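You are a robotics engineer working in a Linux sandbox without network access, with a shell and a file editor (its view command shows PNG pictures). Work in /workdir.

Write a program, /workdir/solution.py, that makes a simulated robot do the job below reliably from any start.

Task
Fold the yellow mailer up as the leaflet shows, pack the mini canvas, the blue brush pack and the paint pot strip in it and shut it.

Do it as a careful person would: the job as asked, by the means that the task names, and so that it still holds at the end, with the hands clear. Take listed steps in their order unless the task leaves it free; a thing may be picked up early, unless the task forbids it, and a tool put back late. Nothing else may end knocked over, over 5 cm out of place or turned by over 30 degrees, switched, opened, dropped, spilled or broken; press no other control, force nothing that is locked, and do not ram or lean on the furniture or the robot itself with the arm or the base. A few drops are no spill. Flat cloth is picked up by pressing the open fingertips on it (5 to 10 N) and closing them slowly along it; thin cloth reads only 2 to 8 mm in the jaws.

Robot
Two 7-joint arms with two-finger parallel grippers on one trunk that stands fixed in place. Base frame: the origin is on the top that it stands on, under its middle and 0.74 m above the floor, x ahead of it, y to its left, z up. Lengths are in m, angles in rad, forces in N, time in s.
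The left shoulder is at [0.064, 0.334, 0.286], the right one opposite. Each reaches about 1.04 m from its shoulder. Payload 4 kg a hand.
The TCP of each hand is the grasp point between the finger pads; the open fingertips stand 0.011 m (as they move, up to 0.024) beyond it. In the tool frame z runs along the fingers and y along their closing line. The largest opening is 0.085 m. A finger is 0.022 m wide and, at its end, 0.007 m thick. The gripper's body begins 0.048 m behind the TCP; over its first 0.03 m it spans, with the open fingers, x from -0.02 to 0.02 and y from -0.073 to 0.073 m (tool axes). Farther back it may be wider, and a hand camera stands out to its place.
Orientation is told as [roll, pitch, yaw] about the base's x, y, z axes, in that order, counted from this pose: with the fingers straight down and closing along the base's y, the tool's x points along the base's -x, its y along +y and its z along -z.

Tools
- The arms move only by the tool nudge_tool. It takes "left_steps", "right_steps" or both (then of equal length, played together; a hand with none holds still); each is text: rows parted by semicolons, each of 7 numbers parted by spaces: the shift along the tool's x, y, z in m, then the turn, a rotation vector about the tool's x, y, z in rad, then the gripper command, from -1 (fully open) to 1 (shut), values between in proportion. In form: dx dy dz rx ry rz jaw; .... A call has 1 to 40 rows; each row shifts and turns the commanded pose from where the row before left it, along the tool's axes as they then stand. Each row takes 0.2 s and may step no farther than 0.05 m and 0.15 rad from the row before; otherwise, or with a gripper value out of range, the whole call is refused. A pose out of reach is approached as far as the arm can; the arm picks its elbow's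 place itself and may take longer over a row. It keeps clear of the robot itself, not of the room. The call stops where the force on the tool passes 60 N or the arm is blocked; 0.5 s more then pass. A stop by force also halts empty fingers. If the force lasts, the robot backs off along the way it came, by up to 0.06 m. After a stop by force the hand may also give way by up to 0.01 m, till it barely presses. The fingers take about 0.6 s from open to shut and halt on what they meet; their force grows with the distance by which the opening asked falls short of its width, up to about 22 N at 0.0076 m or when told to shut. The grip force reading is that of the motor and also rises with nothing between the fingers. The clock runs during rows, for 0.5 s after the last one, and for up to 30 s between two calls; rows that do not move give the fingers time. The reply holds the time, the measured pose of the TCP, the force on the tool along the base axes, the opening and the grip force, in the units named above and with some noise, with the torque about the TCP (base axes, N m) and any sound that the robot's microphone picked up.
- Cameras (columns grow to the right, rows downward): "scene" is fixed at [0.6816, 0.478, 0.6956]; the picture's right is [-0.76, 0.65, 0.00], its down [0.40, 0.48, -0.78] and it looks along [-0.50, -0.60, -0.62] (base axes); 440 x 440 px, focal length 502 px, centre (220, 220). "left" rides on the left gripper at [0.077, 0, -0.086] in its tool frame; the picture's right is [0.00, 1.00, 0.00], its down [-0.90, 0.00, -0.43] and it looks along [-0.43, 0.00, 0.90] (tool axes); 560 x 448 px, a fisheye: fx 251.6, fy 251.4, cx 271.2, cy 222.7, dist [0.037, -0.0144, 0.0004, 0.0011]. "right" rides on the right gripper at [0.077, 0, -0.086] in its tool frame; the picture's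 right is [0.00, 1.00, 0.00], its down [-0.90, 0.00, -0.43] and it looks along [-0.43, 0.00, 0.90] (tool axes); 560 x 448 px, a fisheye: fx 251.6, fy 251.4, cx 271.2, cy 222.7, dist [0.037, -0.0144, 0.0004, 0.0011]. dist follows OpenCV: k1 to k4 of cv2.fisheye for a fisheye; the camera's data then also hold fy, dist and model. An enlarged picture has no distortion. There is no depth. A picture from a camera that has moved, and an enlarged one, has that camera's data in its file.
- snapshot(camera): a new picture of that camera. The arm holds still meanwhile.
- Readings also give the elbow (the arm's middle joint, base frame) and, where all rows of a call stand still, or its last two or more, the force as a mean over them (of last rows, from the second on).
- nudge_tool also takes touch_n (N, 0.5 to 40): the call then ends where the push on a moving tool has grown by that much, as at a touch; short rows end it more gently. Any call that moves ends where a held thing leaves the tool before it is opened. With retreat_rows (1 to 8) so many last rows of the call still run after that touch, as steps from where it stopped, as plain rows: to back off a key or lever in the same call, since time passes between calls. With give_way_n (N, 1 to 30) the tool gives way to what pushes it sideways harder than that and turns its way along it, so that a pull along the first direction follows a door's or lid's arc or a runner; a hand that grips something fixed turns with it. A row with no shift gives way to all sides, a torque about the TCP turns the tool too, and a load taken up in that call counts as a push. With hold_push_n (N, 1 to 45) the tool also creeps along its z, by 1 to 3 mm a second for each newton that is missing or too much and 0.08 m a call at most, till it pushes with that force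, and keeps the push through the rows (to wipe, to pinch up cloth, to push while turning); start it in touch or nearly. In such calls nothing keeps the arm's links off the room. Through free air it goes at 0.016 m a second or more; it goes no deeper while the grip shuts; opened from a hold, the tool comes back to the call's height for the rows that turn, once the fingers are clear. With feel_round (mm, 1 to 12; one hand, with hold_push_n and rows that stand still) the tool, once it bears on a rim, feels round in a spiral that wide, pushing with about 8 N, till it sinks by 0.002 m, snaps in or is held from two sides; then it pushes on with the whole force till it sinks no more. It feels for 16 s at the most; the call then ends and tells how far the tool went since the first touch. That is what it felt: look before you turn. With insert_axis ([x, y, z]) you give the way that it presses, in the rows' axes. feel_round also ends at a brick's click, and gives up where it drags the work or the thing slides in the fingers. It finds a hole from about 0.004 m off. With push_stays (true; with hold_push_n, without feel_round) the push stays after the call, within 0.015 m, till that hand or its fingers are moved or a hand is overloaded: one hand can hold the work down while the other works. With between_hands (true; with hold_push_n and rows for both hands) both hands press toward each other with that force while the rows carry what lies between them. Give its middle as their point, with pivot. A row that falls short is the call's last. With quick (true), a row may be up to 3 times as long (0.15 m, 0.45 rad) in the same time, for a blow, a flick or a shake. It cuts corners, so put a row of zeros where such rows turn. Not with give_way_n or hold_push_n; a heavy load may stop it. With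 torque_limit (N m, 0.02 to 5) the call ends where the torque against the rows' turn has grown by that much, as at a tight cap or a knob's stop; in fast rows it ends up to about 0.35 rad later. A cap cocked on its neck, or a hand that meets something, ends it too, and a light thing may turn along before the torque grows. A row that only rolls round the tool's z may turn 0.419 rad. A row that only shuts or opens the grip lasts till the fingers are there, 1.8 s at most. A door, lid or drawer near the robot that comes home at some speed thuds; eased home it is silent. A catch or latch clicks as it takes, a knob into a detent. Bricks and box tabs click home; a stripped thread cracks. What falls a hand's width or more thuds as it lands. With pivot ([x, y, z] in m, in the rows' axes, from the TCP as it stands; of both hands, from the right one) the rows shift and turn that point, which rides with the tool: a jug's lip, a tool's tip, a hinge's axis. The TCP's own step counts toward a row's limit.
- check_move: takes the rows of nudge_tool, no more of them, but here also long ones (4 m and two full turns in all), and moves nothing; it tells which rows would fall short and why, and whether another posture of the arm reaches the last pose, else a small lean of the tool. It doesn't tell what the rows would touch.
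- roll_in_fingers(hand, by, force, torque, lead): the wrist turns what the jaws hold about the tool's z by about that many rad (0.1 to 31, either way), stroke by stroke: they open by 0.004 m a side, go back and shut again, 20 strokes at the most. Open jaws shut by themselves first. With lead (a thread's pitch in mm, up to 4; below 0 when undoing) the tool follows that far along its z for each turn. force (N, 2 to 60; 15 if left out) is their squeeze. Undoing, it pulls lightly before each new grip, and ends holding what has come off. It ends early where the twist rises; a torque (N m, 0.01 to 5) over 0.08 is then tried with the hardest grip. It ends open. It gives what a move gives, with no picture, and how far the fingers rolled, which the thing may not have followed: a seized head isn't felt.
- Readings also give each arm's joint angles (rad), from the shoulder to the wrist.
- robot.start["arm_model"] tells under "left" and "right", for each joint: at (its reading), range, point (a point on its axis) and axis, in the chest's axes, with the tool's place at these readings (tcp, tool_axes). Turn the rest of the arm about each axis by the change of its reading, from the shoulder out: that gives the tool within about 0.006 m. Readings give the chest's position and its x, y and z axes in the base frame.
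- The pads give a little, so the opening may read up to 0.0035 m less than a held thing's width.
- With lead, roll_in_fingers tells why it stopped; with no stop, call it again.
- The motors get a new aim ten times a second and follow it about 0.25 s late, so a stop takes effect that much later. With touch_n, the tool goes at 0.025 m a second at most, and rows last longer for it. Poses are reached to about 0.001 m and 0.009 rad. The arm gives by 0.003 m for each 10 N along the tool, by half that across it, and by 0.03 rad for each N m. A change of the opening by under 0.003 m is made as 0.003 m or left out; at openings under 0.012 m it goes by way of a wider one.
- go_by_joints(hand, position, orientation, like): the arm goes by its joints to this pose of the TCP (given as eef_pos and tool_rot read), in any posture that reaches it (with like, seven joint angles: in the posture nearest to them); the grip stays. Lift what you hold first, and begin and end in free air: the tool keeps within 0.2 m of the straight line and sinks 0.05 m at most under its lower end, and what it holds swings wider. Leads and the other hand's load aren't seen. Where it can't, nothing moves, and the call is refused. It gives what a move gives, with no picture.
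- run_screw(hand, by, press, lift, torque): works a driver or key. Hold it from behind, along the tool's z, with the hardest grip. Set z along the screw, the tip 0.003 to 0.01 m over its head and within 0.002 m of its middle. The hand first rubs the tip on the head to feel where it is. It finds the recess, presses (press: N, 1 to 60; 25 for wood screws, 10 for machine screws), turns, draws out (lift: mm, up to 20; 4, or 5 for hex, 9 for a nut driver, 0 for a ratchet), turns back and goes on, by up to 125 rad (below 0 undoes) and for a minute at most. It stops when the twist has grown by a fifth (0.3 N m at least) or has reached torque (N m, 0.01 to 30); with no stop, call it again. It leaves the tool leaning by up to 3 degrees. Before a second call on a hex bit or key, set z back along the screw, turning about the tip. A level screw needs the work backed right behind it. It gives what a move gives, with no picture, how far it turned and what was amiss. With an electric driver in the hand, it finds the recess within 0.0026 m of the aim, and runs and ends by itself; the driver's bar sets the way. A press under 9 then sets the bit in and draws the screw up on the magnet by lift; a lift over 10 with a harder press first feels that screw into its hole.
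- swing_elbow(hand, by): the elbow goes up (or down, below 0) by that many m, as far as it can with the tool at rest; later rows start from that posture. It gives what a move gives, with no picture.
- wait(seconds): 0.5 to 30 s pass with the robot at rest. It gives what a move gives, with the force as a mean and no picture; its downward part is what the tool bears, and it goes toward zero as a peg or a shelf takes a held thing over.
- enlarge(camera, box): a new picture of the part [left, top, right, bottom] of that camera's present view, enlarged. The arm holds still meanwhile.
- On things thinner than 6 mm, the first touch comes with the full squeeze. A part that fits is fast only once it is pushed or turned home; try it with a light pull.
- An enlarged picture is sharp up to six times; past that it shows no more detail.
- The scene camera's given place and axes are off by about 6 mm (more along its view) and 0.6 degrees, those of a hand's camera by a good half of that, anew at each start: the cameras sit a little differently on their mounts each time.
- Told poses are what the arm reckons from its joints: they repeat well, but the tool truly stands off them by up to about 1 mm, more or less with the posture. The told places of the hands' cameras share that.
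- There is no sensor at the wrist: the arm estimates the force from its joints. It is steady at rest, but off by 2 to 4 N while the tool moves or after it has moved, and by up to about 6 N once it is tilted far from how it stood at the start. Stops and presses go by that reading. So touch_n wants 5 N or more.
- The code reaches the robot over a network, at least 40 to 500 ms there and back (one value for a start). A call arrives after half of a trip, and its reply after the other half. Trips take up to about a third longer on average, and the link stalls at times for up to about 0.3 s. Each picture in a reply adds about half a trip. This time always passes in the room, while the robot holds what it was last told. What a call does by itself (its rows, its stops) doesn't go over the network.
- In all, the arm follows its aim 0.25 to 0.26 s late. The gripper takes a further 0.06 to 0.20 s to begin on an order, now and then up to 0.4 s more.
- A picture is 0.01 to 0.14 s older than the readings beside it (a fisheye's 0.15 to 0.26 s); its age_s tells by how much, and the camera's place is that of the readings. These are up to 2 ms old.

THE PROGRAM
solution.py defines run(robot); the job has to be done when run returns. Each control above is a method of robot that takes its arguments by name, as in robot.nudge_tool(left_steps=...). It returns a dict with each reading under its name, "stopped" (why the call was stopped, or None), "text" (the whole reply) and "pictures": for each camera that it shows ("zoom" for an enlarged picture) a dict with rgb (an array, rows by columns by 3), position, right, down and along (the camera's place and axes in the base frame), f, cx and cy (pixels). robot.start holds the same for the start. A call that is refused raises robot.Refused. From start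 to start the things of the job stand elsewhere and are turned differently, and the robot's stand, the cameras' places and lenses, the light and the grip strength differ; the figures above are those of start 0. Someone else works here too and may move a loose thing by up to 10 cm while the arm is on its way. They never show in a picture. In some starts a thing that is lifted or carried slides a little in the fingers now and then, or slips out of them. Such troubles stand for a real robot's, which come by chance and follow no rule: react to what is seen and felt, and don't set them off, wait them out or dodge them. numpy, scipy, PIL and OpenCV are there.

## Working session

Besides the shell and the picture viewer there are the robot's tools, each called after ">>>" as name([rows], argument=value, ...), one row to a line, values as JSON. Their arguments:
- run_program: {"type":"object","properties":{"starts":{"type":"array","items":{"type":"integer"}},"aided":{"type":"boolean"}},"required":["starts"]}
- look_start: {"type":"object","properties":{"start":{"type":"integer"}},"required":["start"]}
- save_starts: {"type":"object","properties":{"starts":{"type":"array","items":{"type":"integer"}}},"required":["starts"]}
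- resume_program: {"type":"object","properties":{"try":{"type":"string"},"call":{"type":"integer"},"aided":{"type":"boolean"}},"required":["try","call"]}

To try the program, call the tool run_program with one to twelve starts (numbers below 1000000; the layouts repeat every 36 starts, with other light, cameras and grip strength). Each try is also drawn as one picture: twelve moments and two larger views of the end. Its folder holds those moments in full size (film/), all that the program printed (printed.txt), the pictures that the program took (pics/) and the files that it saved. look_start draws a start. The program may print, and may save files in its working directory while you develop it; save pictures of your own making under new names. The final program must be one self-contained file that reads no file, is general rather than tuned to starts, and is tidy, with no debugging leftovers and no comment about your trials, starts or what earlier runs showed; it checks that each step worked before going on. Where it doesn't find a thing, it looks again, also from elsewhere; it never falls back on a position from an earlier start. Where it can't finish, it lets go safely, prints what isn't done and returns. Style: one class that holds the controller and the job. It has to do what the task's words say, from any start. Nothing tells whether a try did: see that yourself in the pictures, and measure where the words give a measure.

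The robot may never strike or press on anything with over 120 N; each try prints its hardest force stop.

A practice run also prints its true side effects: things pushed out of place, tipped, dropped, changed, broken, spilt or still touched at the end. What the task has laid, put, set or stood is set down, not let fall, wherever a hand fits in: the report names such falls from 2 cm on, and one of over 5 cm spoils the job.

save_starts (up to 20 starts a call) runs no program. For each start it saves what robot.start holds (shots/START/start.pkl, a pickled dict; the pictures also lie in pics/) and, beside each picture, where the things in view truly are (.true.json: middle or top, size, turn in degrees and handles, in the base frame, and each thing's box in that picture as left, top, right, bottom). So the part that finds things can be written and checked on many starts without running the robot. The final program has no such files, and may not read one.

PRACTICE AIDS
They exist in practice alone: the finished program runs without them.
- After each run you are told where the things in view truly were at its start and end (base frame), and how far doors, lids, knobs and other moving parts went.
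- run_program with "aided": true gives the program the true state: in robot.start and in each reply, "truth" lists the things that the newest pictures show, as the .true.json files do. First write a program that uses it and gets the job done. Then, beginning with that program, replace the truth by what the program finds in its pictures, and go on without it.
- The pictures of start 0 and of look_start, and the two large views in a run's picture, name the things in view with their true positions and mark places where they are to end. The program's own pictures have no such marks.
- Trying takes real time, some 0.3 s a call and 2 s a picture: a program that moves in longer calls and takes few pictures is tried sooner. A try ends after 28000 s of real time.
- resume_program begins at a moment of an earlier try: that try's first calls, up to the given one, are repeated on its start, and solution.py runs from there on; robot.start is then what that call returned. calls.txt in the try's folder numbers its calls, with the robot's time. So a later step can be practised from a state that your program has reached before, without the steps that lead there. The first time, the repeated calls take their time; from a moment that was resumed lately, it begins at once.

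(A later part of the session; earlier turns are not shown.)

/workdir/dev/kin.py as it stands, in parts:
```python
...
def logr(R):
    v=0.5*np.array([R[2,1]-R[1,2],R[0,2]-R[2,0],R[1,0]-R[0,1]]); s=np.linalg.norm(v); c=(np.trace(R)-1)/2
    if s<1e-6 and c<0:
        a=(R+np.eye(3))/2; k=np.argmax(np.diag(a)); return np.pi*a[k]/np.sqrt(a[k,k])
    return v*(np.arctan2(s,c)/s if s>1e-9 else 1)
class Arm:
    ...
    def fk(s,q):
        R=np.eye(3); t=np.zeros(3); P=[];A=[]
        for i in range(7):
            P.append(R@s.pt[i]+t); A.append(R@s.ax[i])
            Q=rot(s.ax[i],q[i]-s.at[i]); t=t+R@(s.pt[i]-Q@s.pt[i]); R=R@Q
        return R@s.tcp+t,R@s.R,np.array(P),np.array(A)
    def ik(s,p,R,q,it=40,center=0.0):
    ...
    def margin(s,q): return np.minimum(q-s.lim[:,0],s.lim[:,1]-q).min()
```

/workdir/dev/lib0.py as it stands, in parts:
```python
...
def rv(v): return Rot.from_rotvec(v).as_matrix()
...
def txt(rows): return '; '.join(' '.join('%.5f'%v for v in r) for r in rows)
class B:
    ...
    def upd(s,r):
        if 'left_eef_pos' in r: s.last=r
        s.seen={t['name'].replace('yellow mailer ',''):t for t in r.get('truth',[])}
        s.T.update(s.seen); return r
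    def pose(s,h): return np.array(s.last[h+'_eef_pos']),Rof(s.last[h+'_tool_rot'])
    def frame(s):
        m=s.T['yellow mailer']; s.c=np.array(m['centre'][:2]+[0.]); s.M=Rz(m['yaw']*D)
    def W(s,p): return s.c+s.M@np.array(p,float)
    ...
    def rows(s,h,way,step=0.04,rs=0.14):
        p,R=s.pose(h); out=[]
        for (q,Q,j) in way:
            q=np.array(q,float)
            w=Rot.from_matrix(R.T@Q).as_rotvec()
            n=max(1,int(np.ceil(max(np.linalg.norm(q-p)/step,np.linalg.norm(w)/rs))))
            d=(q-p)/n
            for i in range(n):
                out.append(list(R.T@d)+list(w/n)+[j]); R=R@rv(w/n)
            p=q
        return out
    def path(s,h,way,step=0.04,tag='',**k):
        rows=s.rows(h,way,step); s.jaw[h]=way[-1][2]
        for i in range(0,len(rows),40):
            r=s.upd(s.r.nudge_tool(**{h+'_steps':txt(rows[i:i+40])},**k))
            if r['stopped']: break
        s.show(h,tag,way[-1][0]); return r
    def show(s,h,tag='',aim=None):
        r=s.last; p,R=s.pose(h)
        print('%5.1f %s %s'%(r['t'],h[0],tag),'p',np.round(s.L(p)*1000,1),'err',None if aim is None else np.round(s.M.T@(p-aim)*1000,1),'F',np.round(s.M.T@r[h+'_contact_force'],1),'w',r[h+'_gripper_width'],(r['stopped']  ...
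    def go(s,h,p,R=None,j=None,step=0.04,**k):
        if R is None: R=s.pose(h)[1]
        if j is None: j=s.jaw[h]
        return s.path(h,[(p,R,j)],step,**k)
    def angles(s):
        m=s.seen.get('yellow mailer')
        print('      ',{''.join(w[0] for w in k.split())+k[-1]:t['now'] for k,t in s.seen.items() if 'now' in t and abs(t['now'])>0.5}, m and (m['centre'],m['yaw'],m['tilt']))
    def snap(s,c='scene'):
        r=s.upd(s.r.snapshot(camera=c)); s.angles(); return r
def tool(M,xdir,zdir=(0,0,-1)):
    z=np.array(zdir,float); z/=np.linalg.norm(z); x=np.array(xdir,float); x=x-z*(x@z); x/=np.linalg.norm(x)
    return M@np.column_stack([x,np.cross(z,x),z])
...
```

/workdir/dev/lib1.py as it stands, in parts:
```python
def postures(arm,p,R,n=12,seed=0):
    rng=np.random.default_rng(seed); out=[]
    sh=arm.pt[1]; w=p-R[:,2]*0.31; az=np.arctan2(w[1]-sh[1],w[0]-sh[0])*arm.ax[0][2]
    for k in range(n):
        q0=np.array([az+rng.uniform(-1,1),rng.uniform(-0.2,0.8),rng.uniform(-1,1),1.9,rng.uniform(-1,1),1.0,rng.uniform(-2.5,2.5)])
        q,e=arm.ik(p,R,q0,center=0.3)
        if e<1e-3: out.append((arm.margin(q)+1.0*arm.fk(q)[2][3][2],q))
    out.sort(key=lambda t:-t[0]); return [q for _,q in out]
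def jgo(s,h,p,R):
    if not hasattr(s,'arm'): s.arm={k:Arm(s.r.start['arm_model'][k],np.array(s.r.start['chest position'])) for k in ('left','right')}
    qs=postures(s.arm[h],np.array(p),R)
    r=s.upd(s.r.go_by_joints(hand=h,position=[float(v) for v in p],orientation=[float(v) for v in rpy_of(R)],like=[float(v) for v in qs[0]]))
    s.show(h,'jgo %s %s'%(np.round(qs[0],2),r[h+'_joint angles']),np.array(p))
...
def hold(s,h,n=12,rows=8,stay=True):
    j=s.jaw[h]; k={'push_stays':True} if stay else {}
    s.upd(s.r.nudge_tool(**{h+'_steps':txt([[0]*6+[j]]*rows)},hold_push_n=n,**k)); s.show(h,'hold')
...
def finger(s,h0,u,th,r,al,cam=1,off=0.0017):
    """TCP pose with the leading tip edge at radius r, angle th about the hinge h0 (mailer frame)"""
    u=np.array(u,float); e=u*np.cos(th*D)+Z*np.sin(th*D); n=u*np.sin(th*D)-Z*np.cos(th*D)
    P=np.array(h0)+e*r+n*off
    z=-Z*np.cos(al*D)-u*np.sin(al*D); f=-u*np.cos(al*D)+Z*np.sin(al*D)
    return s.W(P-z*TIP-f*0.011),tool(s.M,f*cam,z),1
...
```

```bash
cd /workdir; cat runs/012*/printed.txt | cut -c1-170
```

```text
  1.5 r  p [-246.1 -102.   300. ] err [0.6 0.3 0. ] F [ 0.3 -1.7 -0.9] w 0.0  
  3.4 l  p [ 194.9 -266.7  294.1] err [0.  0.  0.3] F [-0.  -0.2  0. ] w 0.0  
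  7.9 l jgo [ 0.68  0.62 -0.49  1.77 -0.19  0.48  2.24] [0.677, 0.627, -0.501, 1.763, -0.166, 0.485, 2.224] p [ 70.4  29.7 150.2] err [ 0.4 -0.3  0.2] F [ 1.  -0.8 -0.9] 
  9.5 l  p [69.  30.3 29.8] err [-1.   0.3 -0.2] F [-0.7 -2.2 -1.7] w 0.0  
 11.9 l hold p [63.2 32.1 25.9] err None F [ 6.6  0.2 18.8] w 0.0  
       {} ([0.285, -0.263, 0.002], 93.0, 0)
 28.2 r jgo [-0.59  0.6  -0.96  1.92  0.61  0.94  2.53] [-0.592, 0.602, -0.958, 1.922, 0.606, 0.942, 2.531] p [ -50.  -159.9  144.2] err [-0.   0.1  0.2] F [ 2.1 -1.4 -1.
       {} ([0.285, -0.263, 0.002], 93.0, 0)
 30.4 r  p [ -50.4 -160.1   23.8] err [-0.4 -0.1 -0.2] F [-0.5  1.3 -0.4] w 0.0  
 32.4 r edge p [ -49.9 -149.7   23.6] err [ 0.1 -1.2 -0.4] F [ 1.7 -0.9 -0.3] w 0.0  
       {} ([0.285, -0.263, 0.002], 93.0, 0)
 35.6 r lift p [ -49.2 -150.6   45.7] err [0.8 0.2 0.6] F [0.9 1.  1.2] w 0.0  
       {} ([0.284, -0.264, 0.002], 92.0, 0)
 37.5 r 45 p [ -50.9 -129.4   59.3] err [-0.9  0.8 -0.3] F [0.7 0.6 0.6] w 0.0  
       {} ([0.284, -0.264, 0.002], 92.0, 0)
 39.0 r back 20 p [ -50.4 -142.4   40.8] err [-0.4 -0.3 -0.8] F [ 0.7  0.4 -0.5] w 0.0  
       {} ([0.284, -0.264, 0.002], 92.0, 0)
 42.1 r 70 p [ -49.7 -107.9   75.4] err [ 0.3 -0.   0.8] F [ 1.1 -0.6  0.9] w 0.0  
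       {} ([0.284, -0.264, 0.002], 92.0, 0)
 44.1 r back 20 p [ -49.1 -144.2   35.3] err [ 0.9 -0.3 -1.3] F [ 1.5 -0.4 -0.4] w 0.0  
       {} ([0.284, -0.264, 0.002], 92.0, 0)
 48.0 r 90 p [-51.3 -86.2  79.7] err [-1.3  0.6  0.7] F [0.8 0.5 0.4] w 0.0  
       {} ([0.284, -0.265, 0.002], 92.0, 0)
 50.4 r back 20 p [ -49.9 -144.6   36.4] err [ 0.1 -0.6 -0.2] F [-1.7 -0.3  1.3] w 0.0  
       {} ([0.284, -0.265, 0.002], 92.0, 0)
 54.9 r 105 p [-49.6 -70.1  77.5] err [0.4 0.6 0.2] F [ 1.8 -1.1  0.3] w 0.0  
       {} ([0.284, -0.265, 0.002], 92.0, 0)
 57.3 r back 35 p [ -50.1 -137.2   50. ] err [-0.1 -0.3 -1.1] F [ 1.4 -1.4  1. ] w 0.0  
       {} ([0.284, -0.265, 0.002], 92.0, 0)
 61.8 r 120 p [-49.5 -55.6  70.9] err [ 0.5  0.  -0.6] F [ 0.6 -0.1  1.4] w 0.0  
       {} ([0.284, -0.265, 0.002], 92.0, 0)
 64.3 r back 50 p [ -49.4 -126.4   63.4] err [ 0.6 -0.1  0. ] F [-0.8  1.  -0.6] w 0.0  
       {} ([0.284, -0.265, 0.002], 92.0, 0)
 68.8 r 135 p [-50.6 -42.5  62.4] err [-0.6 -0.   0.4] F [0.7 0.4 1.2] w 0.0  
       {} ([0.284, -0.265, 0.002], 92.0, 0)
 71.2 r back 65 p [ -50.1 -112.6   71.9] err [-0.1  0.2 -0.5] F [ 1.2 -0.9  0.2] w 0.0  
       {} ([0.284, -0.265, 0.002], 92.0, 0)
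 75.7 r 150 p [-49.7 -32.8  49.8] err [ 0.3 -0.6  0.4] F [0.2 0.5 2.5] w 0.0  
       {} ([0.284, -0.265, 0.002], 92.0, 0)
 78.1 r back 80 p [-50.3 -97.4  78.3] err [-0.3  0.2  0.6] F [1.3 0.3 0.4] w 0.0  
       {} ([0.284, -0.265, 0.002], 92.0, 0)
       {} ([0.284, -0.265, 0.002], 92.0, 0)
       {} ([0.284, -0.265, 0.002], 92.0, 0)
       {} ([0.284, -0.265, 0.002], 92.0, 0)
```

```bash
cd /workdir; for d in runs/01[012]*; do stat -c '%y %n' $d/solution.py $d/pics/000_left.png $d/film.png $d/printed.txt; done; stat -c '%y %n' runs/012*/pics/*.png solution.py
```

```text
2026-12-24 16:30:51.509472575 +0000 runs/010_start5/solution.py
1970-01-01 00:00:00.000000000 +0000 runs/010_start5/pics/000_left.png
1970-01-01 00:00:00.000000000 +0000 runs/010_start5/film.png
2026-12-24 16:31:55.112134181 +0000 runs/010_start5/printed.txt
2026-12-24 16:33:54.177311983 +0000 runs/011_start25/solution.py
1970-01-01 00:00:00.000000000 +0000 runs/011_start25/pics/000_left.png
1970-01-01 00:00:00.000000000 +0000 runs/011_start25/film.png
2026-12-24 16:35:32.745459945 +0000 runs/011_start25/printed.txt
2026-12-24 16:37:36.083848365 +0000 runs/012_start25/solution.py
1970-01-01 00:00:00.000000000 +0000 runs/012_start25/pics/000_left.png
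1970-01-01 00:00:00.000000000 +0000 runs/012_start25/film.png
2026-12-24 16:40:37.217446272 +0000 runs/012_start25/printed.txt
1970-01-01 00:00:00.000000000 +0000 runs/012_start25/pics/000_left.png
1970-01-01 00:00:00.000000000 +0000 runs/012_start25/pics/000_right.png
1970-01-01 00:00:00.000000000 +0000 runs/012_start25/pics/000_scene.png
1970-01-01 00:00:00.000000000 +0000 runs/012_start25/pics/007_scene.png
1970-01-01 00:00:00.000000000 +0000 runs/012_start25/pics/010_right.png
1970-01-01 00:00:00.000000000 +0000 runs/012_start25/pics/039_scene.png
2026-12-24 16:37:12.172371827 +0000 solution.py
```

```bash
cd /workdir; sed -i "s/print('      ',{''.join(w\[0\] for w in k.split())+k\[-1\]/print('      ',{''.join(w[0] for w in k.split())/" dev/lib0.py; cat dev/lib0.py dev/kin.py dev/lib1.py > solution.py; cat >> solution.py <<'E'
def run(robot):
    b=B(robot); b.frame(); W=b.W; M=b.M
    RL=tool(M,[0,1,0])
    b.go('right',[0.45,-0.5,0.3],j=1)
    b.jgo('left',W([0.13,0.0,0.15]),tool(M,[1,0,0]))
    b.go('left',W([0.13,0.0,0.0145]))
    b.hold('left',20,5)
    b.snap(); b.frame()
    h0=[-0.05,-0.0635,0.0015]; u=[0,-1,0]; L=0.0755
    p,R,_=b.finger(h0,u,-8,L+0.02,45,-1)
    b.go('right',p+[0,0,0.12],R)
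    b.path('right',[(p,R,1),b.finger(h0,u,-6,L-0.004,45,-1),b.finger(h0,u,10,L-0.006,45,-1)],tag='under'); b.angles()
    lo=15
    for top in (45,90,120,150):
        b.path('right',[b.finger(h0,u,a,0.062,40,-1) for a in list(range(lo,top,10))+[top]],tag=str(top)); b.angles()
        lo=max(10,top-90)
        b.path('right',[b.finger(h0,u,a,0.062,40,-1) for a in range(top,lo-1,-15)],tag='back %d'%lo); b.angles()
    b.upd(robot.wait(seconds=5)); b.angles()
    b.snap()
E
```

```text
(no output)
```

>>> run_program(starts=[25,1], aided=true)

```text
start 25: the program ran to its end; ended at 39 s after 17 calls; force stops 0; side effects: kit box right side is still touched; picture: runs/013_start25/film.png
truly, at the start (base frame, m): yellow mailer middle [0.285, -0.259, 0.002], turned 93.0 degrees; mini canvas middle [0.157, 0.208, 0.008], turned 128.0 degrees; yellow mailer inside top [0.281, -0.259, 0.003], turned 93.0 degrees; blue brush pack middle [0.159, -0.722, 0.008], turned -36.0 degrees; paint pot strip middle [0.128, 0.024, 0.009], turned 48.0 degrees; yellow mailer left inner wall middle [0.297, -0.48, 0.002], turned to 0.0 degrees (shut 90.0, open 0.0); yellow mailer left front ear middle [0.392, -0.382, 0.002], turned to -0.0 degrees (shut 90.0, open 0.0); yellow mailer left wall top middle [0.294, -0.44, 0.002], turned to 0.0 degrees (shut 90.0, open 0.0); yellow mailer right front ear middle [0.378, -0.124, 0.002], turned to -0.0 degrees (shut 90.0, open 0.0); yellow mailer left outer wall middle [0.292, -0.399, 0.002], turned to -0.0 degrees (shut 90.0, open 0.0); yellow mailer front wall middle [0.386, -0.253, 0.002], turned to 0.0 degrees (shut 90.0, open 0.0); yellow mailer right wall top middle [0.275, -0.077, 0.002], turned to 0.0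 degrees (shut 90.0, open 0.0); yellow mailer right inner wall middle [0.273, -0.037, 0.002], turned to 0.0 degrees (shut 90.0, open 0.0); yellow mailer right outer wall middle [0.277, -0.118, 0.002], turned to -0.0 degrees (shut 90.0, open 0.0); yellow mailer left back ear middle [0.192, -0.393, 0.002], turned to 0.0 degrees (shut 90.0, open 0.0)
truly, at the end (base frame, m): yellow mailer middle [0.285, -0.259, 0.002], turned 93.0 degrees; mini canvas middle [0.157, 0.208, 0.008], turned 128.0 degrees; yellow mailer inside top [0.281, -0.259, 0.003], turned 93.0 degrees; blue brush pack middle [0.159, -0.722, 0.008], turned -36.0 degrees; paint pot strip middle [0.128, 0.024, 0.009], turned 48.0 degrees; yellow mailer right outer wall middle [0.277, -0.118, 0.002], turned to -0.0 degrees (shut 90.0, open 0.0); yellow mailer right wall top middle [0.275, -0.077, 0.002], turned to 0.3 degrees (shut 90.0, open 0.0); yellow mailer right inner wall middle [0.273, -0.037, 0.002], turned to -0.0 degrees (shut 90.0, open 0.0); yellow mailer right front ear middle [0.378, -0.125, 0.002], turned to 0.0 degrees (shut 90.0, open 0.0); yellow mailer right back ear middle [0.178, -0.136, 0.002], turned to 0.0 degrees (shut 90.0, open 0.0); yellow mailer front wall middle [0.386, -0.253, 0.002], turned to 0.0 degrees (shut 90.0, open 0.0); yellow mailer back wall middle [0.183, -0.264, 0.002], turned to 0.0 degrees (shut 90.0, open 0.0); yellow mailer right lid wing middle [0.077, -0.15, 0.002], turned to 0.0 degrees (shut 90.0, open 0.0); yellow mailer lid middle [0.084, -0.27, 0.002], turned to -0.0 degrees (shut 90.0, open 0.0); yellow mailer left front ear middle [0.392, -0.382, 0.002], turned to -0.0 degrees (shut 90.0, open 0.0); yellow mailer left outer wall middle [0.293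, -0.4, 0.002], turned to -0.0 degrees (shut 90.0, open 0.0)
truly, parts that move: yellow mailer left inner wall turns from 90 (shut) to 0 (open) degrees: 0 at the start, 0 to 0 on the way, 0 at the end; yellow mailer left front ear turns from 90 (shut) to 0 (open) degrees: -0 at the start, -0 to -0 on the way, -0 at the end; yellow mailer left wall top turns from 90 (shut) to 0 (open) degrees: 0 at the start, 0 to 0 on the way, 0 at the end; yellow mailer right front ear turns from 90 (shut) to 0 (open) degrees: -0 at the start, -0 to -0 on the way, 0 at the end; yellow mailer left outer wall turns from 90 (shut) to 0 (open) degrees: -0 at the start, -0 to -0 on the way, -0 at the end; yellow mailer front wall turns from 90 (shut) to 0 (open) degrees: 0 at the start, 0 to 0 on the way, 0 at the end; yellow mailer right wall top turns from 90 (shut) to 0 (open) degrees: 0 at the start, 0 to 0.3 on the way, 0.3 at the end; yellow mailer right inner wall turns from 90 (shut) to 0 (open) degrees: 0 at the start, 0 to 0 on the way, -0 at the end
  1.5 r  p [-249.  -151.8  300.1] err [0.3 0.4 0.1] F [ 0.5 -1.2  0. ] w 0.0  
 15.9 l jgo [ 1.66  0.76  0.94  1.55 -0.65  1.17 -2.21] [1.656, 0.761, 0.929, 1.546, -0.641, 1.162, -2.22] p [129.6  -0.2 150.1] err [-0.4 -0.2  0.1] F [ 0.4 -1.3 -0.9] w 0.0853  
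 17.6 l  p [130.9   0.5  14.2] err [ 0.9  0.5 -0.3] F [-0.3  0.9 -1.1] w 0.0853  
 19.4 l hold p [130.1   0.5  13.1] err None F [ 6.3  4.2 19.1] w 0.0857  
       {} ([0.285, -0.259, 0.002], 93.0, 0)
 22.9 r  p [-183.3 -162.7  238.5] err [-133.3   20.   122.6] F [1.9 2.5 0.3] w 0.0  
 24.0 r under p [-183.6 -162.4  238.8] err [-133.6   -5.3  217.6] F [2.1 2.3 0. ] w 0.0  
       {} ([0.285, -0.259, 0.002], 93.0, 0)
 25.0 r 45 p [-183.6 -162.4  238.8] err [-133.6  -29.9  183.2] F [ 2.1  2.2 -0.1] w 0.0  
       {} ([0.285, -0.259, 0.002], 93.0, 0)
 26.1 r back 10 p [-183.6 -162.4  238.8] err [-133.6  -14.6  211.4] F [ 2.1  2.2 -0.1] w 0.0  
       {} ([0.285, -0.259, 0.002], 93.0, 0)
 27.2 r 90 p [-183.5 -162.4  238.8] err [-133.5  -73.2  163.8] F [2.  2.2 0. ] w 0.0  
       {} ([0.285, -0.259, 0.002], 93.0, 0)
 28.2 r back 10 p [-183.5 -162.4  238.8] err [-133.5  -14.6  211.4] F [ 2.1  2.2 -0.1] w 0.0  
       {} ([0.285, -0.259, 0.002], 93.0, 0)
 29.3 r 120 p [-183.6 -162.4  238.8] err [-133.6 -104.5  171.3] F [2.1 2.2 0. ] w 0.0  
       {} ([0.285, -0.259, 0.002], 93.0, 0)
 30.3 r back 30 p [-183.6 -162.4  238.8] err [-133.6  -20.4  196.3] F [ 2.1  2.2 -0.1] w 0.0  
       {} ([0.285, -0.259, 0.002], 93.0, 0)
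 31.4 r 150 p [-183.6 -162.4  238.8] err [-133.6 -127.8  193.4] F [2.  2.2 0. ] w 0.0  
       {} ([0.285, -0.259, 0.002], 93.0, 0)
 32.4 r back 60 p [-183.6 -162.4  238.8] err [-133.6  -42.5  173. ] F [2.  2.2 0. ] w 0.0  
       {} ([0.285, -0.259, 0.002], 93.0, 0)
       {} ([0.285, -0.259, 0.002], 93.0, 0)
       {} ([0.285, -0.259, 0.002], 93.0, 0)

start 1: the program ran to its end; ended at 39 s after 17 calls; force stops 0; side effects: kit box right side is still touched; picture: runs/013_start1/film.png
truly, at the start (base frame, m): yellow mailer middle [0.242, -0.121, 0.002], turned 80.0 degrees; mini canvas middle [0.17, 0.305, 0.008], turned -151.0 degrees; yellow mailer inside top [0.238, -0.121, 0.003], turned 80.0 degrees; blue brush pack middle [0.229, -0.551, 0.008], turned 88.0 degrees; paint pot strip middle [0.098, 0.169, 0.009], turned 122.0 degrees; yellow mailer right front ear middle [0.362, -0.011, 0.002], turned to -0.0 degrees (shut 90.0, open 0.0); yellow mailer right wall top middle [0.272, 0.058, 0.002], turned to 0.0 degrees (shut 90.0, open 0.0); yellow mailer right outer wall middle [0.265, 0.018, 0.002], turned to -0.0 degrees (shut 90.0, open 0.0); yellow mailer right inner wall middle [0.279, 0.098, 0.002], turned to 0.0 degrees (shut 90.0, open 0.0); yellow mailer front wall middle [0.342, -0.138, 0.002], turned to 0.0 degrees (shut 90.0, open 0.0); yellow mailer left front ear middle [0.319, -0.265, 0.002], turned to -0.0 degrees (shut 90.0, open 0.0); yellow mailer left inner wall middle [0.205, -0.34, 0.002], turned to 0.0 degrees (shut 90.0, open 0.0); yellow mailer left wall top middle [0.211, -0.301, 0.002], turned to 0.0 degrees (shut 90.0, open 0.0); yellow mailer left outer wall middle [0.218, -0.26, 0.002], turned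 to -0.0 degrees (shut 90.0, open 0.0); yellow mailer right back ear middle [0.164, 0.023, 0.002], turned to 0.0 degrees (shut 90.0, open 0.0); yellow mailer back wall middle [0.141, -0.104, 0.002], turned to -0.0 degrees (shut 90.0, open 0.0)
truly, at the end (base frame, m): yellow mailer middle [0.242, -0.121, 0.002], turned 80.0 degrees; mini canvas middle [0.17, 0.305, 0.008], turned -151.0 degrees; yellow mailer inside top [0.238, -0.121, 0.003], turned 80.0 degrees; blue brush pack middle [0.229, -0.551, 0.008], turned 88.0 degrees; paint pot strip middle [0.098, 0.169, 0.009], turned 122.0 degrees; yellow mailer right outer wall middle [0.265, 0.018, 0.002], turned to -0.0 degrees (shut 90.0, open 0.0); yellow mailer right wall top middle [0.272, 0.058, 0.002], turned to 0.2 degrees (shut 90.0, open 0.0); yellow mailer right inner wall middle [0.279, 0.098, 0.002], turned to -0.0 degrees (shut 90.0, open 0.0); yellow mailer right front ear middle [0.362, -0.011, 0.002], turned to 0.0 degrees (shut 90.0, open 0.0); yellow mailer right back ear middle [0.165, 0.022, 0.002], turned to 0.0 degrees (shut 90.0, open 0.0); yellow mailer front wall middle [0.342, -0.138, 0.002], turned to 0.0 degrees (shut 90.0, open 0.0); yellow mailer back wall middle [0.142, -0.104, 0.002], turned to 0.0 degrees (shut 90.0, open 0.0); yellow mailer right lid wing middle [0.063, 0.031, 0.002], turned to 0.0 degrees (shut 90.0, open 0.0); yellow mailer lid middle [0.043, -0.088, 0.002], turned to -0.0 degrees (shut 90.0, open 0.0); yellow mailer left outer wall middle [0.218, -0.26, 0.002], turned to -0.0 degrees (shut 90.0, open 0.0); yellow mailer left front ear middle [0.319, -0.265, 0.002], turned to -0.0 degrees (shut 90.0, open 0.0)
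truly, parts that move: yellow mailer right front ear turns from 90 (shut) to 0 (open) degrees: -0 at the start, -0 to -0 on the way, 0 at the end; yellow mailer right wall top turns from 90 (shut) to 0 (open) degrees: 0 at the start, 0 to 0.2 on the way, 0.2 at the end; yellow mailer right outer wall turns from 90 (shut) to 0 (open) degrees: -0 at the start, -0 to -0 on the way, -0 at the end; yellow mailer right inner wall turns from 90 (shut) to 0 (open) degrees: 0 at the start, 0 to 0 on the way, -0 at the end; yellow mailer front wall turns from 90 (shut) to 0 (open) degrees: 0 at the start, 0 to 0 on the way, 0 at the end; yellow mailer left front ear turns from 90 (shut) to 0 (open) degrees: -0 at the start, -0 to -0 on the way, -0 at the end; yellow mailer left inner wall turns from 90 (shut) to 0 (open) degrees: 0 at the start, 0 to 0 on the way, 0 at the end; yellow mailer left wall top turns from 90 (shut) to 0 (open) degrees: 0 at the start, 0 to 0 on the way, 0 at the end
  2.2 r  p [-336.5 -271.3  300.6] err [ 0.6 -0.6  0.6] F [-0.4  0.7  0.5] w 0.0  
 17.0 l jgo [ 0.92  0.38 -0.11  1.95  0.06  0.81 -2.46] [0.951, 0.38, -0.066, 1.953, 0.031, 0.81, -2.426] p [129.5  -0.4 150.3] err [-0.5 -0.4  0.3] F [-0.7 -0.8 -0.3] w 0.0851  
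 18.6 l  p [130.3  -0.1  13.9] err [ 0.3 -0.1 -0.6] F [-2.  0.  0.] w 0.0851  
 20.4 l hold p [130.1   0.1  13.4] err None F [ 1.4  3.1 19.3] w 0.0855  
       {} ([0.242, -0.121, 0.002], 80.0, 0)
 24.0 r  p [-244.8 -242.   241.3] err [-194.8  -59.3  125.4] F [-0.8  1.8 -0.5] w 0.0  
 25.0 r under p [-243.1 -241.1  239.9] err [-193.1  -84.   218.7] F [-0.3  1.4 -0.6] w 0.0  
       {} ([0.242, -0.121, 0.002], 80.0, 0)
 26.0 r 45 p [-240.7 -238.8  238.2] err [-190.7 -106.3  182.6] F [-0.2  1.1 -0.8] w 0.0  
       {} ([0.242, -0.121, 0.002], 80.0, 0)
 26.9 r back 10 p [-238.1 -237.2  237.2] err [-188.1  -89.3  209.8] F [-0.2  1.5 -0.8] w 0.0  
       {} ([0.242, -0.121, 0.002], 80.0, 0)
 27.9 r 90 p [-235.3 -235.3  234.9] err [-185.3 -146.2  159.9] F [-0.4  1.  -0.7] w 0.0  
       {} ([0.242, -0.121, 0.002], 80.0, 0)
 28.9 r back 10 p [-232.7 -233.6  233.2] err [-182.7  -85.7  205.8] F [-0.8  1.1 -0.8] w 0.0  
       {} ([0.242, -0.121, 0.002], 80.0, 0)
 29.9 r 120 p [-230.6 -231.4  231.5] err [-180.6 -173.4  164. ] F [-0.9  1.1 -0.3] w 0.0  
       {} ([0.242, -0.121, 0.002], 80.0, 0)
 30.9 r back 30 p [-228.  -229.6  230.1] err [-178.   -87.6  187.6] F [-1.2  1.5 -0.8] w 0.0  
       {} ([0.242, -0.121, 0.002], 80.0, 0)
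 32.0 r 150 p [-225.5 -227.5  228.8] err [-175.5 -192.9  183.4] F [-1.2  0.5 -1.4] w 0.0  
       {} ([0.242, -0.121, 0.002], 80.0, 0)
 32.9 r back 60 p [-223.4 -225.3  227. ] err [-173.4 -105.4  161.2] F [-1.2 -0.2 -1.3] w 0.0  
       {} ([0.242, -0.121, 0.002], 80.0, 0)
       {} ([0.242, -0.121, 0.002], 80.0, 0)
       {} ([0.242, -0.121, 0.002], 80.0, 0)
```

```bash
cd /workdir; for d in runs/01[34]*; do stat -c '%y %n' $d/solution.py $d/printed.txt; done
```

```text
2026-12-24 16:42:54.771328837 +0000 runs/013_start1/solution.py
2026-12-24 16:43:34.321438318 +0000 runs/013_start1/printed.txt
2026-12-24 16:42:54.374422467 +0000 runs/013_start25/solution.py
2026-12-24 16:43:32.553438397 +0000 runs/013_start25/printed.txt
```

```bash
cd /workdir; grep -c . runs/013_start25/calls.txt; cat >> dev/lib1.py <<'E'
def arms(s):
    if not hasattr(s,'arm'): s.arm={k:Arm(s.r.start['arm_model'][k],np.array(s.r.start['chest position'])) for k in ('left','right')}
    return s.arm
def follow(arm,q,way):
    m=arm.margin(q)
    for p,R,_ in way:
        p0,R0_,_,_=arm.fk(q); w=logr(R0_.T@R); n=max(1,int(np.linalg.norm(p-p0)/0.05),int(np.linalg.norm(w)/0.2))
        for k in range(1,n+1):
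            q,e=arm.ik(p0+(p-p0)*k/n,R0_@rv(w*k/n),q,it=8)
            m=min(m,arm.margin(q)) if e<1e-3 else -1
            if m<0: return q,m
    return q,m
def glide(s,h,way,j=None):
    arm=arms(s)[h]; q0=np.array(s.last[h+'_joint angles']); p,R,_=way[0]
    if j is None: j=way[0][2]
    c=[(min(follow(arm,q,way[1:])[1],0.4)+arm.fk(q)[2][3][2]*0.5-0.02*np.abs(q-q0).sum(),q) for q in postures(arm,np.array(p),R,8)]
    sc,q1=max(c,key=lambda t:t[0])
    n=max(2,int(np.abs(q1-q0).max()/0.12)+1)
    w=[arm.fk(q0+(q1-q0)*k/n)[:2]+(j,) for k in range(1,n)]+[(p,R,j)]
    s.path(h,w,0.049,tag='glide %.2f %s'%(follow(arm,q1,way[1:])[1],np.round(q1,2))); print('        q',s.last[h+'_joint angles'])
B.glide=glide
E
cat dev/lib0.py dev/kin.py dev/lib1.py > solution.py; cat >> solution.py <<'E'
def run(robot):
    b=B(robot); b.frame(); W=b.W; M=b.M
    b.go('right',[0.45,-0.5,0.3],j=1)
    R=tool(M,[1,0,0])
    b.glide('left',[(W([0.13,0.0,0.15]),R,-1),(W([0.13,0.0,0.015]),R,-1)])
    b.go('left',W([0.13,0.0,0.0145]))
    b.hold('left',20,5)
    b.snap(); b.frame()
    h0=[-0.05,-0.0635,0.0015]; u=[0,-1,0]; L=0.0755
    p,R,_=b.finger(h0,u,-8,L+0.02,45,-1)
    way=[(p+[0,0,0.12],R,1),(p,R,1),b.finger(h0,u,-6,L-0.004,45,-1),b.finger(h0,u,10,L-0.006,45,-1)]
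    b.glide('right',way+[b.finger(h0,u,150,0.06,40,-1)])
    b.path('right',way,tag='under'); b.angles()
    lo=15
    for top in (45,90,120,150):
        b.path('right',[b.finger(h0,u,a,0.062,40,-1) for a in list(range(lo,top,10))+[top]],tag=str(top)); b.angles()
        lo=max(10,top-90)
        b.path('right',[b.finger(h0,u,a,0.062,40,-1) for a in range(top,lo-1,-15)],tag='back %d'%lo); b.angles()
    b.upd(robot.wait(seconds=5)); b.angles()
    b.snap()
E
```

```text
17
```

>>> run_program(starts=[25], aided=true)

```text
start 25: the program ran to its end; ended at 54 s after 19 calls; force stops 0; side effects: kit box right side is still touched; picture: runs/014_start25/film.png
truly, at the start (base frame, m): yellow mailer middle [0.285, -0.259, 0.002], turned 93.0 degrees; mini canvas middle [0.157, 0.208, 0.008], turned 128.0 degrees; yellow mailer inside top [0.281, -0.259, 0.003], turned 93.0 degrees; blue brush pack middle [0.159, -0.722, 0.008], turned -36.0 degrees; paint pot strip middle [0.128, 0.024, 0.009], turned 48.0 degrees; yellow mailer left inner wall middle [0.297, -0.48, 0.002], turned to 0.0 degrees (shut 90.0, open 0.0); yellow mailer left front ear middle [0.392, -0.382, 0.002], turned to -0.0 degrees (shut 90.0, open 0.0); yellow mailer left wall top middle [0.294, -0.44, 0.002], turned to 0.0 degrees (shut 90.0, open 0.0); yellow mailer right front ear middle [0.378, -0.124, 0.002], turned to -0.0 degrees (shut 90.0, open 0.0); yellow mailer left outer wall middle [0.292, -0.399, 0.002], turned to -0.0 degrees (shut 90.0, open 0.0); yellow mailer front wall middle [0.386, -0.253, 0.002], turned to 0.0 degrees (shut 90.0, open 0.0); yellow mailer right wall top middle [0.275, -0.077, 0.002], turned to 0.0 degrees (shut 90.0, open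 0.0); yellow mailer right inner wall middle [0.273, -0.037, 0.002], turned to 0.0 degrees (shut 90.0, open 0.0); yellow mailer right outer wall middle [0.277, -0.118, 0.002], turned to -0.0 degrees (shut 90.0, open 0.0); yellow mailer left back ear middle [0.192, -0.393, 0.002], turned to 0.0 degrees (shut 90.0, open 0.0)
truly, at the end (base frame, m): yellow mailer middle [0.273, -0.263, 0.002], turned 89.0 degrees; mini canvas middle [0.157, 0.208, 0.008], turned 128.0 degrees; yellow mailer inside top [0.269, -0.263, 0.003], turned 89.0 degrees; blue brush pack middle [0.159, -0.722, 0.008], turned -36.0 degrees; paint pot strip middle [0.128, 0.024, 0.009], turned 48.0 degrees; yellow mailer right outer wall middle [0.275, -0.122, 0.002], turned to -0.0 degrees (shut 90.0, open 0.0); yellow mailer right wall top middle [0.275, -0.081, 0.002], turned to 1.4 degrees (shut 90.0, open 0.0); yellow mailer front wall middle [0.343, -0.263, 0.038], turned to 81.2 degrees (shut 90.0, open 0.0); yellow mailer right front ear middle [0.36, -0.14, 0.035], turned to -34.5 degrees (shut 90.0, open 0.0); yellow mailer right inner wall middle [0.276, -0.041, 0.003], turned to -0.0 degrees (shut 90.0, open 0.0); yellow mailer right back ear middle [0.174, -0.133, 0.002], turned to 1.3 degrees (shut 90.0, open 0.0); yellow mailer left front ear middle [0.342, -0.392, 0.037], turned to -0.9 degrees (shut 90.0, open 0.0); yellow mailer back wall middle [0.172, -0.262, 0.002], turned to 0.0 degrees (shut 90.0, open 0.0); yellow mailer left outer wall middle [0.272, -0.404, 0.002], turned to -0.0 degrees (shut 90.0, open 0.0); yellow mailer left wall top middle [0.272, -0.444, 0.002], turned to 0.0 degrees (shut 90.0, open 0.0); yellow mailer right lid wing middle [0.073, -0.14, 0.002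], turned to 1.3 degrees (shut 90.0, open 0.0)
truly, parts that move: yellow mailer left inner wall turns from 90 (shut) to 0 (open) degrees: 0 at the start, 0 to 0 on the way, 0 at the end; yellow mailer left front ear turns from 90 (shut) to 0 (open) degrees: -0 at the start, -1.9 to -0 on the way, -0.9 at the end; yellow mailer left wall top turns from 90 (shut) to 0 (open) degrees: 0 at the start, 0 to 0 on the way, 0 at the end; yellow mailer right front ear turns from 90 (shut) to 0 (open) degrees: -0 at the start, -70 to 3.6 on the way, -34.5 at the end; yellow mailer left outer wall turns from 90 (shut) to 0 (open) degrees: -0 at the start, -0.4 to 0.1 on the way, -0 at the end; yellow mailer front wall turns from 90 (shut) to 0 (open) degrees: 0 at the start, 0 to 137.2 on the way, 81.2 at the end; yellow mailer right wall top turns from 90 (shut) to 0 (open) degrees: 0 at the start, 0 to 1.7 on the way, 1.4 at the end; yellow mailer right inner wall turns from 90 (shut) to 0 (open) degrees: 0 at the start, 0 to 0 on the way, -0 at the end
50.4] err [-0.4 -0.8  0.4] F [ 0.4  0.6 -0.9] w 0.0853  
        q [1.628, 0.74, 0.876, 1.546, -0.611, 1.141, -2.246]
 13.5 l  p [131.3   0.   13.7] err [ 1.3  0.  -0.8] F [0.8 0.1 1. ] w 0.0853  
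 15.3 l hold p [131.4  -0.1  13.2] err None F [ 8.2  2.1 20.3] w 0.0857  
       {} ([0.285, -0.259, 0.002], 93.0, 0)
 26.4 r glide 0.24 [ 0.1   1.04  0.09  1.09 -0.06  1.81  0.03] p [ -49.4 -182.1  114.8] err [ 0.6  0.7 -1.1] F [-0.6 -0.9  1.9] w 0.0  
        q [-0.091, 1.075, -0.368, 1.079, 0.208, 1.82, -0.202]
 28.5 r under p [ -50.6 -157.8   21.2] err [-0.6 -0.6 -0. ] F [ 1.5 -2.4 -0.9] w 0.0  
       {'row': 4.1, 'fw': 4.8, 'rfe': 3.6, 'rbe': 3.9, 'rlw': 3.1} ([0.284, -0.259, 0.009], 93.0, 4)
 30.1 r 45 p [ -50.7 -132.6   54.4] err [-0.7 -0.1 -1.2] F [-2.1 -3.4 -3.2] w 0.0  
       {'row': 5.4, 'rwt': 1.7, 'fw': 30.4, 'rfe': 2.0, 'rbe': 5.1, 'bw': 0.8, 'rlw': 4.0} ([0.276, -0.261, 0.012], 90.0, 6)
 31.5 r back 10 p [ -48.9 -147.2   29.4] err [1.1 0.6 2. ] F [ 1.8 -0.9 -0.2] w 0.0  
       {'row': 0.6, 'rwt': 1.5, 'fw': 15.2, 'rfe': 1.2, 'rbe': 1.3, 'rlw': 1.3} ([0.276, -0.262, 0.003], 90.0, 1)
 34.2 r 90 p [-50.2 -90.1  75.6] err [-0.2 -0.9  0.6] F [-0.7 -5.2  0.5] w 0.0  
       {'row': 0.9, 'rwt': 1.4, 'fw': 76.3, 'rfe': -7.8, 'rbe': 1.4, 'rlw': 1.4} ([0.274, -0.263, 0.003], 90.0, 1)
 36.2 r back 10 p [ -49.4 -146.1   25.6] err [ 0.6  1.7 -1.8] F [ 1.2 -0.2  1.7] w 0.0  
       {'rwt': 1.4, 'fw': 36.4, 'rfe': -0.7, 'rbe': 1.3, 'rlw': 1.3} ([0.274, -0.263, 0.002], 90.0, 0)
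 39.5 r 120 p [-48.8 -59.5  69.8] err [ 1.2 -1.6  2.3] F [ 1.9 -5.8  4.4] w 0.0  
       {'rwt': 1.4, 'fw': 104.9, 'rfe': -54.3, 'rbe': 1.3, 'rlw': 1.3} ([0.273, -0.263, 0.002], 89.0, 0)
 41.7 r back 30 p [ -50.9 -139.7   39.3] err [-0.9  2.3 -3.2] F [1.  0.4 1.4] w 0.0  
       {'rwt': 1.4, 'rfe': -25.1, 'fw': 78.4, 'rbe': 1.3, 'rlw': 1.3} ([0.273, -0.263, 0.002], 89.0, 0)
 45.1 r 150 p [-49.5 -36.6  48.5] err [ 0.5 -1.9  3.1] F [ 1.3 -2.9  7.9] w 0.0  
       {'fw': 137.2, 'rwt': 1.4, 'rfe': -70.0, 'lfe': -1.9, 'rbe': 1.3} ([0.273, -0.263, 0.002], 89.0, 0)
 47.3 r back 60 p [ -50.3 -118.8   62.7] err [-0.3  1.1 -3.1] F [0.5 1.1 0.6] w 0.0  
       {'rwt': 1.4, 'fw': 81.2, 'rfe': -34.5, 'rbe': 1.3, 'lfe': -0.9, 'rlw': 1.3} ([0.273, -0.263, 0.002], 89.0, 0)
       {'rwt': 1.4, 'fw': 81.2, 'rfe': -34.5, 'rbe': 1.3, 'lfe': -0.9, 'rlw': 1.3} ([0.273, -0.263, 0.002], 89.0, 0)
       {'rwt': 1.4, 'fw': 81.2, 'rfe': -34.5, 'rbe': 1.3, 'lfe': -0.9, 'rlw': 1.3} ([0.273, -0.263, 0.002], 89.0, 0)
```

```bash
cd /workdir; python3 - <<'E'
s=open('dev/lib0.py').read()
s=s.replace("""        p,R=s.pose(h); out=[]
""","""        p,R=s.cmd[h]; out=[]
""").replace("""            p=q
        return out""","""            p=q
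        s.cmd[h]=(p,R)
        return out""").replace("""            if r['stopped']: break
""","""            if r['stopped'] or 'out of reach' in r['text']: s.cmd[h]=s.pose(h); break
        if k: s.cmd[h]=s.pose(h)
""").replace("if R is None: R=s.pose(h)[1]","if R is None: R=s.cmd[h][1]").replace("not l.startswith(('t:','left','right','chest','stopped'))","not l.startswith(('t:','left_','right_','left joints','right joints','chest','stop'))")
open('dev/lib0.py','w').write(s)
E
cat dev/lib0.py dev/kin.py dev/lib1.py > solution.py; cat >> solution.py <<'E'
def run(robot):
    b=B(robot); b.frame(); W=b.W; M=b.M
    if b.c[0]>0.33:
        R=tool(np.eye(3),[1,0,0])
        b.go('right',[0.45,-0.5,0.3])
        b.glide('left',[(np.array([0.02,0.12,0.3]),R,1)])
        for tgt in ([0,0,0.03],[0.06,0.0,0.03],[0.1,0,0.03],[0.0,0.08,0.03],[-0.1,0,0.03],[0,0,0.2],[0.06,-0.33,0.03],[0.06,-0.22,0.03]):
            c=b.cmd['left']
            rows=b.rows('left',[(np.array([tgt[0],tgt[1],0.3]),R,1),(np.array(tgt),R,1)]); b.cmd['left']=c
            r=robot.check_move(left_steps=txt(rows)); print(tgt,len(rows),r['text'][:300])
        R=tool(np.eye(3),[0,1,0],[0,-0.0,-1])
        b.go('left',[0.012,0.12,0.3]); b.snap('left')
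        return
    b.go('right',[0.45,-0.5,0.3],j=1)
    R=tool(M,[0,1,0])
    b.glide('left',[(W([0.04,0.035,0.15]),R,-1),(W([0.04,0.035,0.015]),R,-1)])
    b.go('left',W([0.04,0.035,0.02]))
    b.go('left',W([0.04,0.035,0.006]),step=0.005)
    b.snap(); b.frame()
    h0=[-0.05,-0.0635,0.0015]; u=[0,-1,0]; L=0.0755
    p,R,_=b.finger(h0,u,-8,L+0.02,45,-1)
    way=[(p+[0,0,0.12],R,1),(p,R,1),b.finger(h0,u,-6,L-0.004,45,-1),b.finger(h0,u,10,L-0.006,45,-1)]
    b.glide('right',way+[b.finger(h0,u,150,0.06,40,-1)])
    b.path('right',way,tag='under'); b.angles()
    lo=15
    for top in (35,60,100,100,130,160):
        b.path('right',[b.finger(h0,u,a,0.062,40,-1) for a in list(range(lo,top,10))+[top]],tag=str(top)); b.angles()
        if lo==25 and top==100: b.upd(robot.wait(seconds=10)); b.show('right'); b.angles()
        lo=max(5,top-75)
        b.path('right',[b.finger(h0,u,a,0.062,40,-1) for a in list(range(top,lo,-10))+[lo]],tag='back %d'%lo); b.angles()
    b.show('left')
    b.upd(robot.wait(seconds=5)); b.angles()
    b.snap()
E
```

```text
(no output)
```

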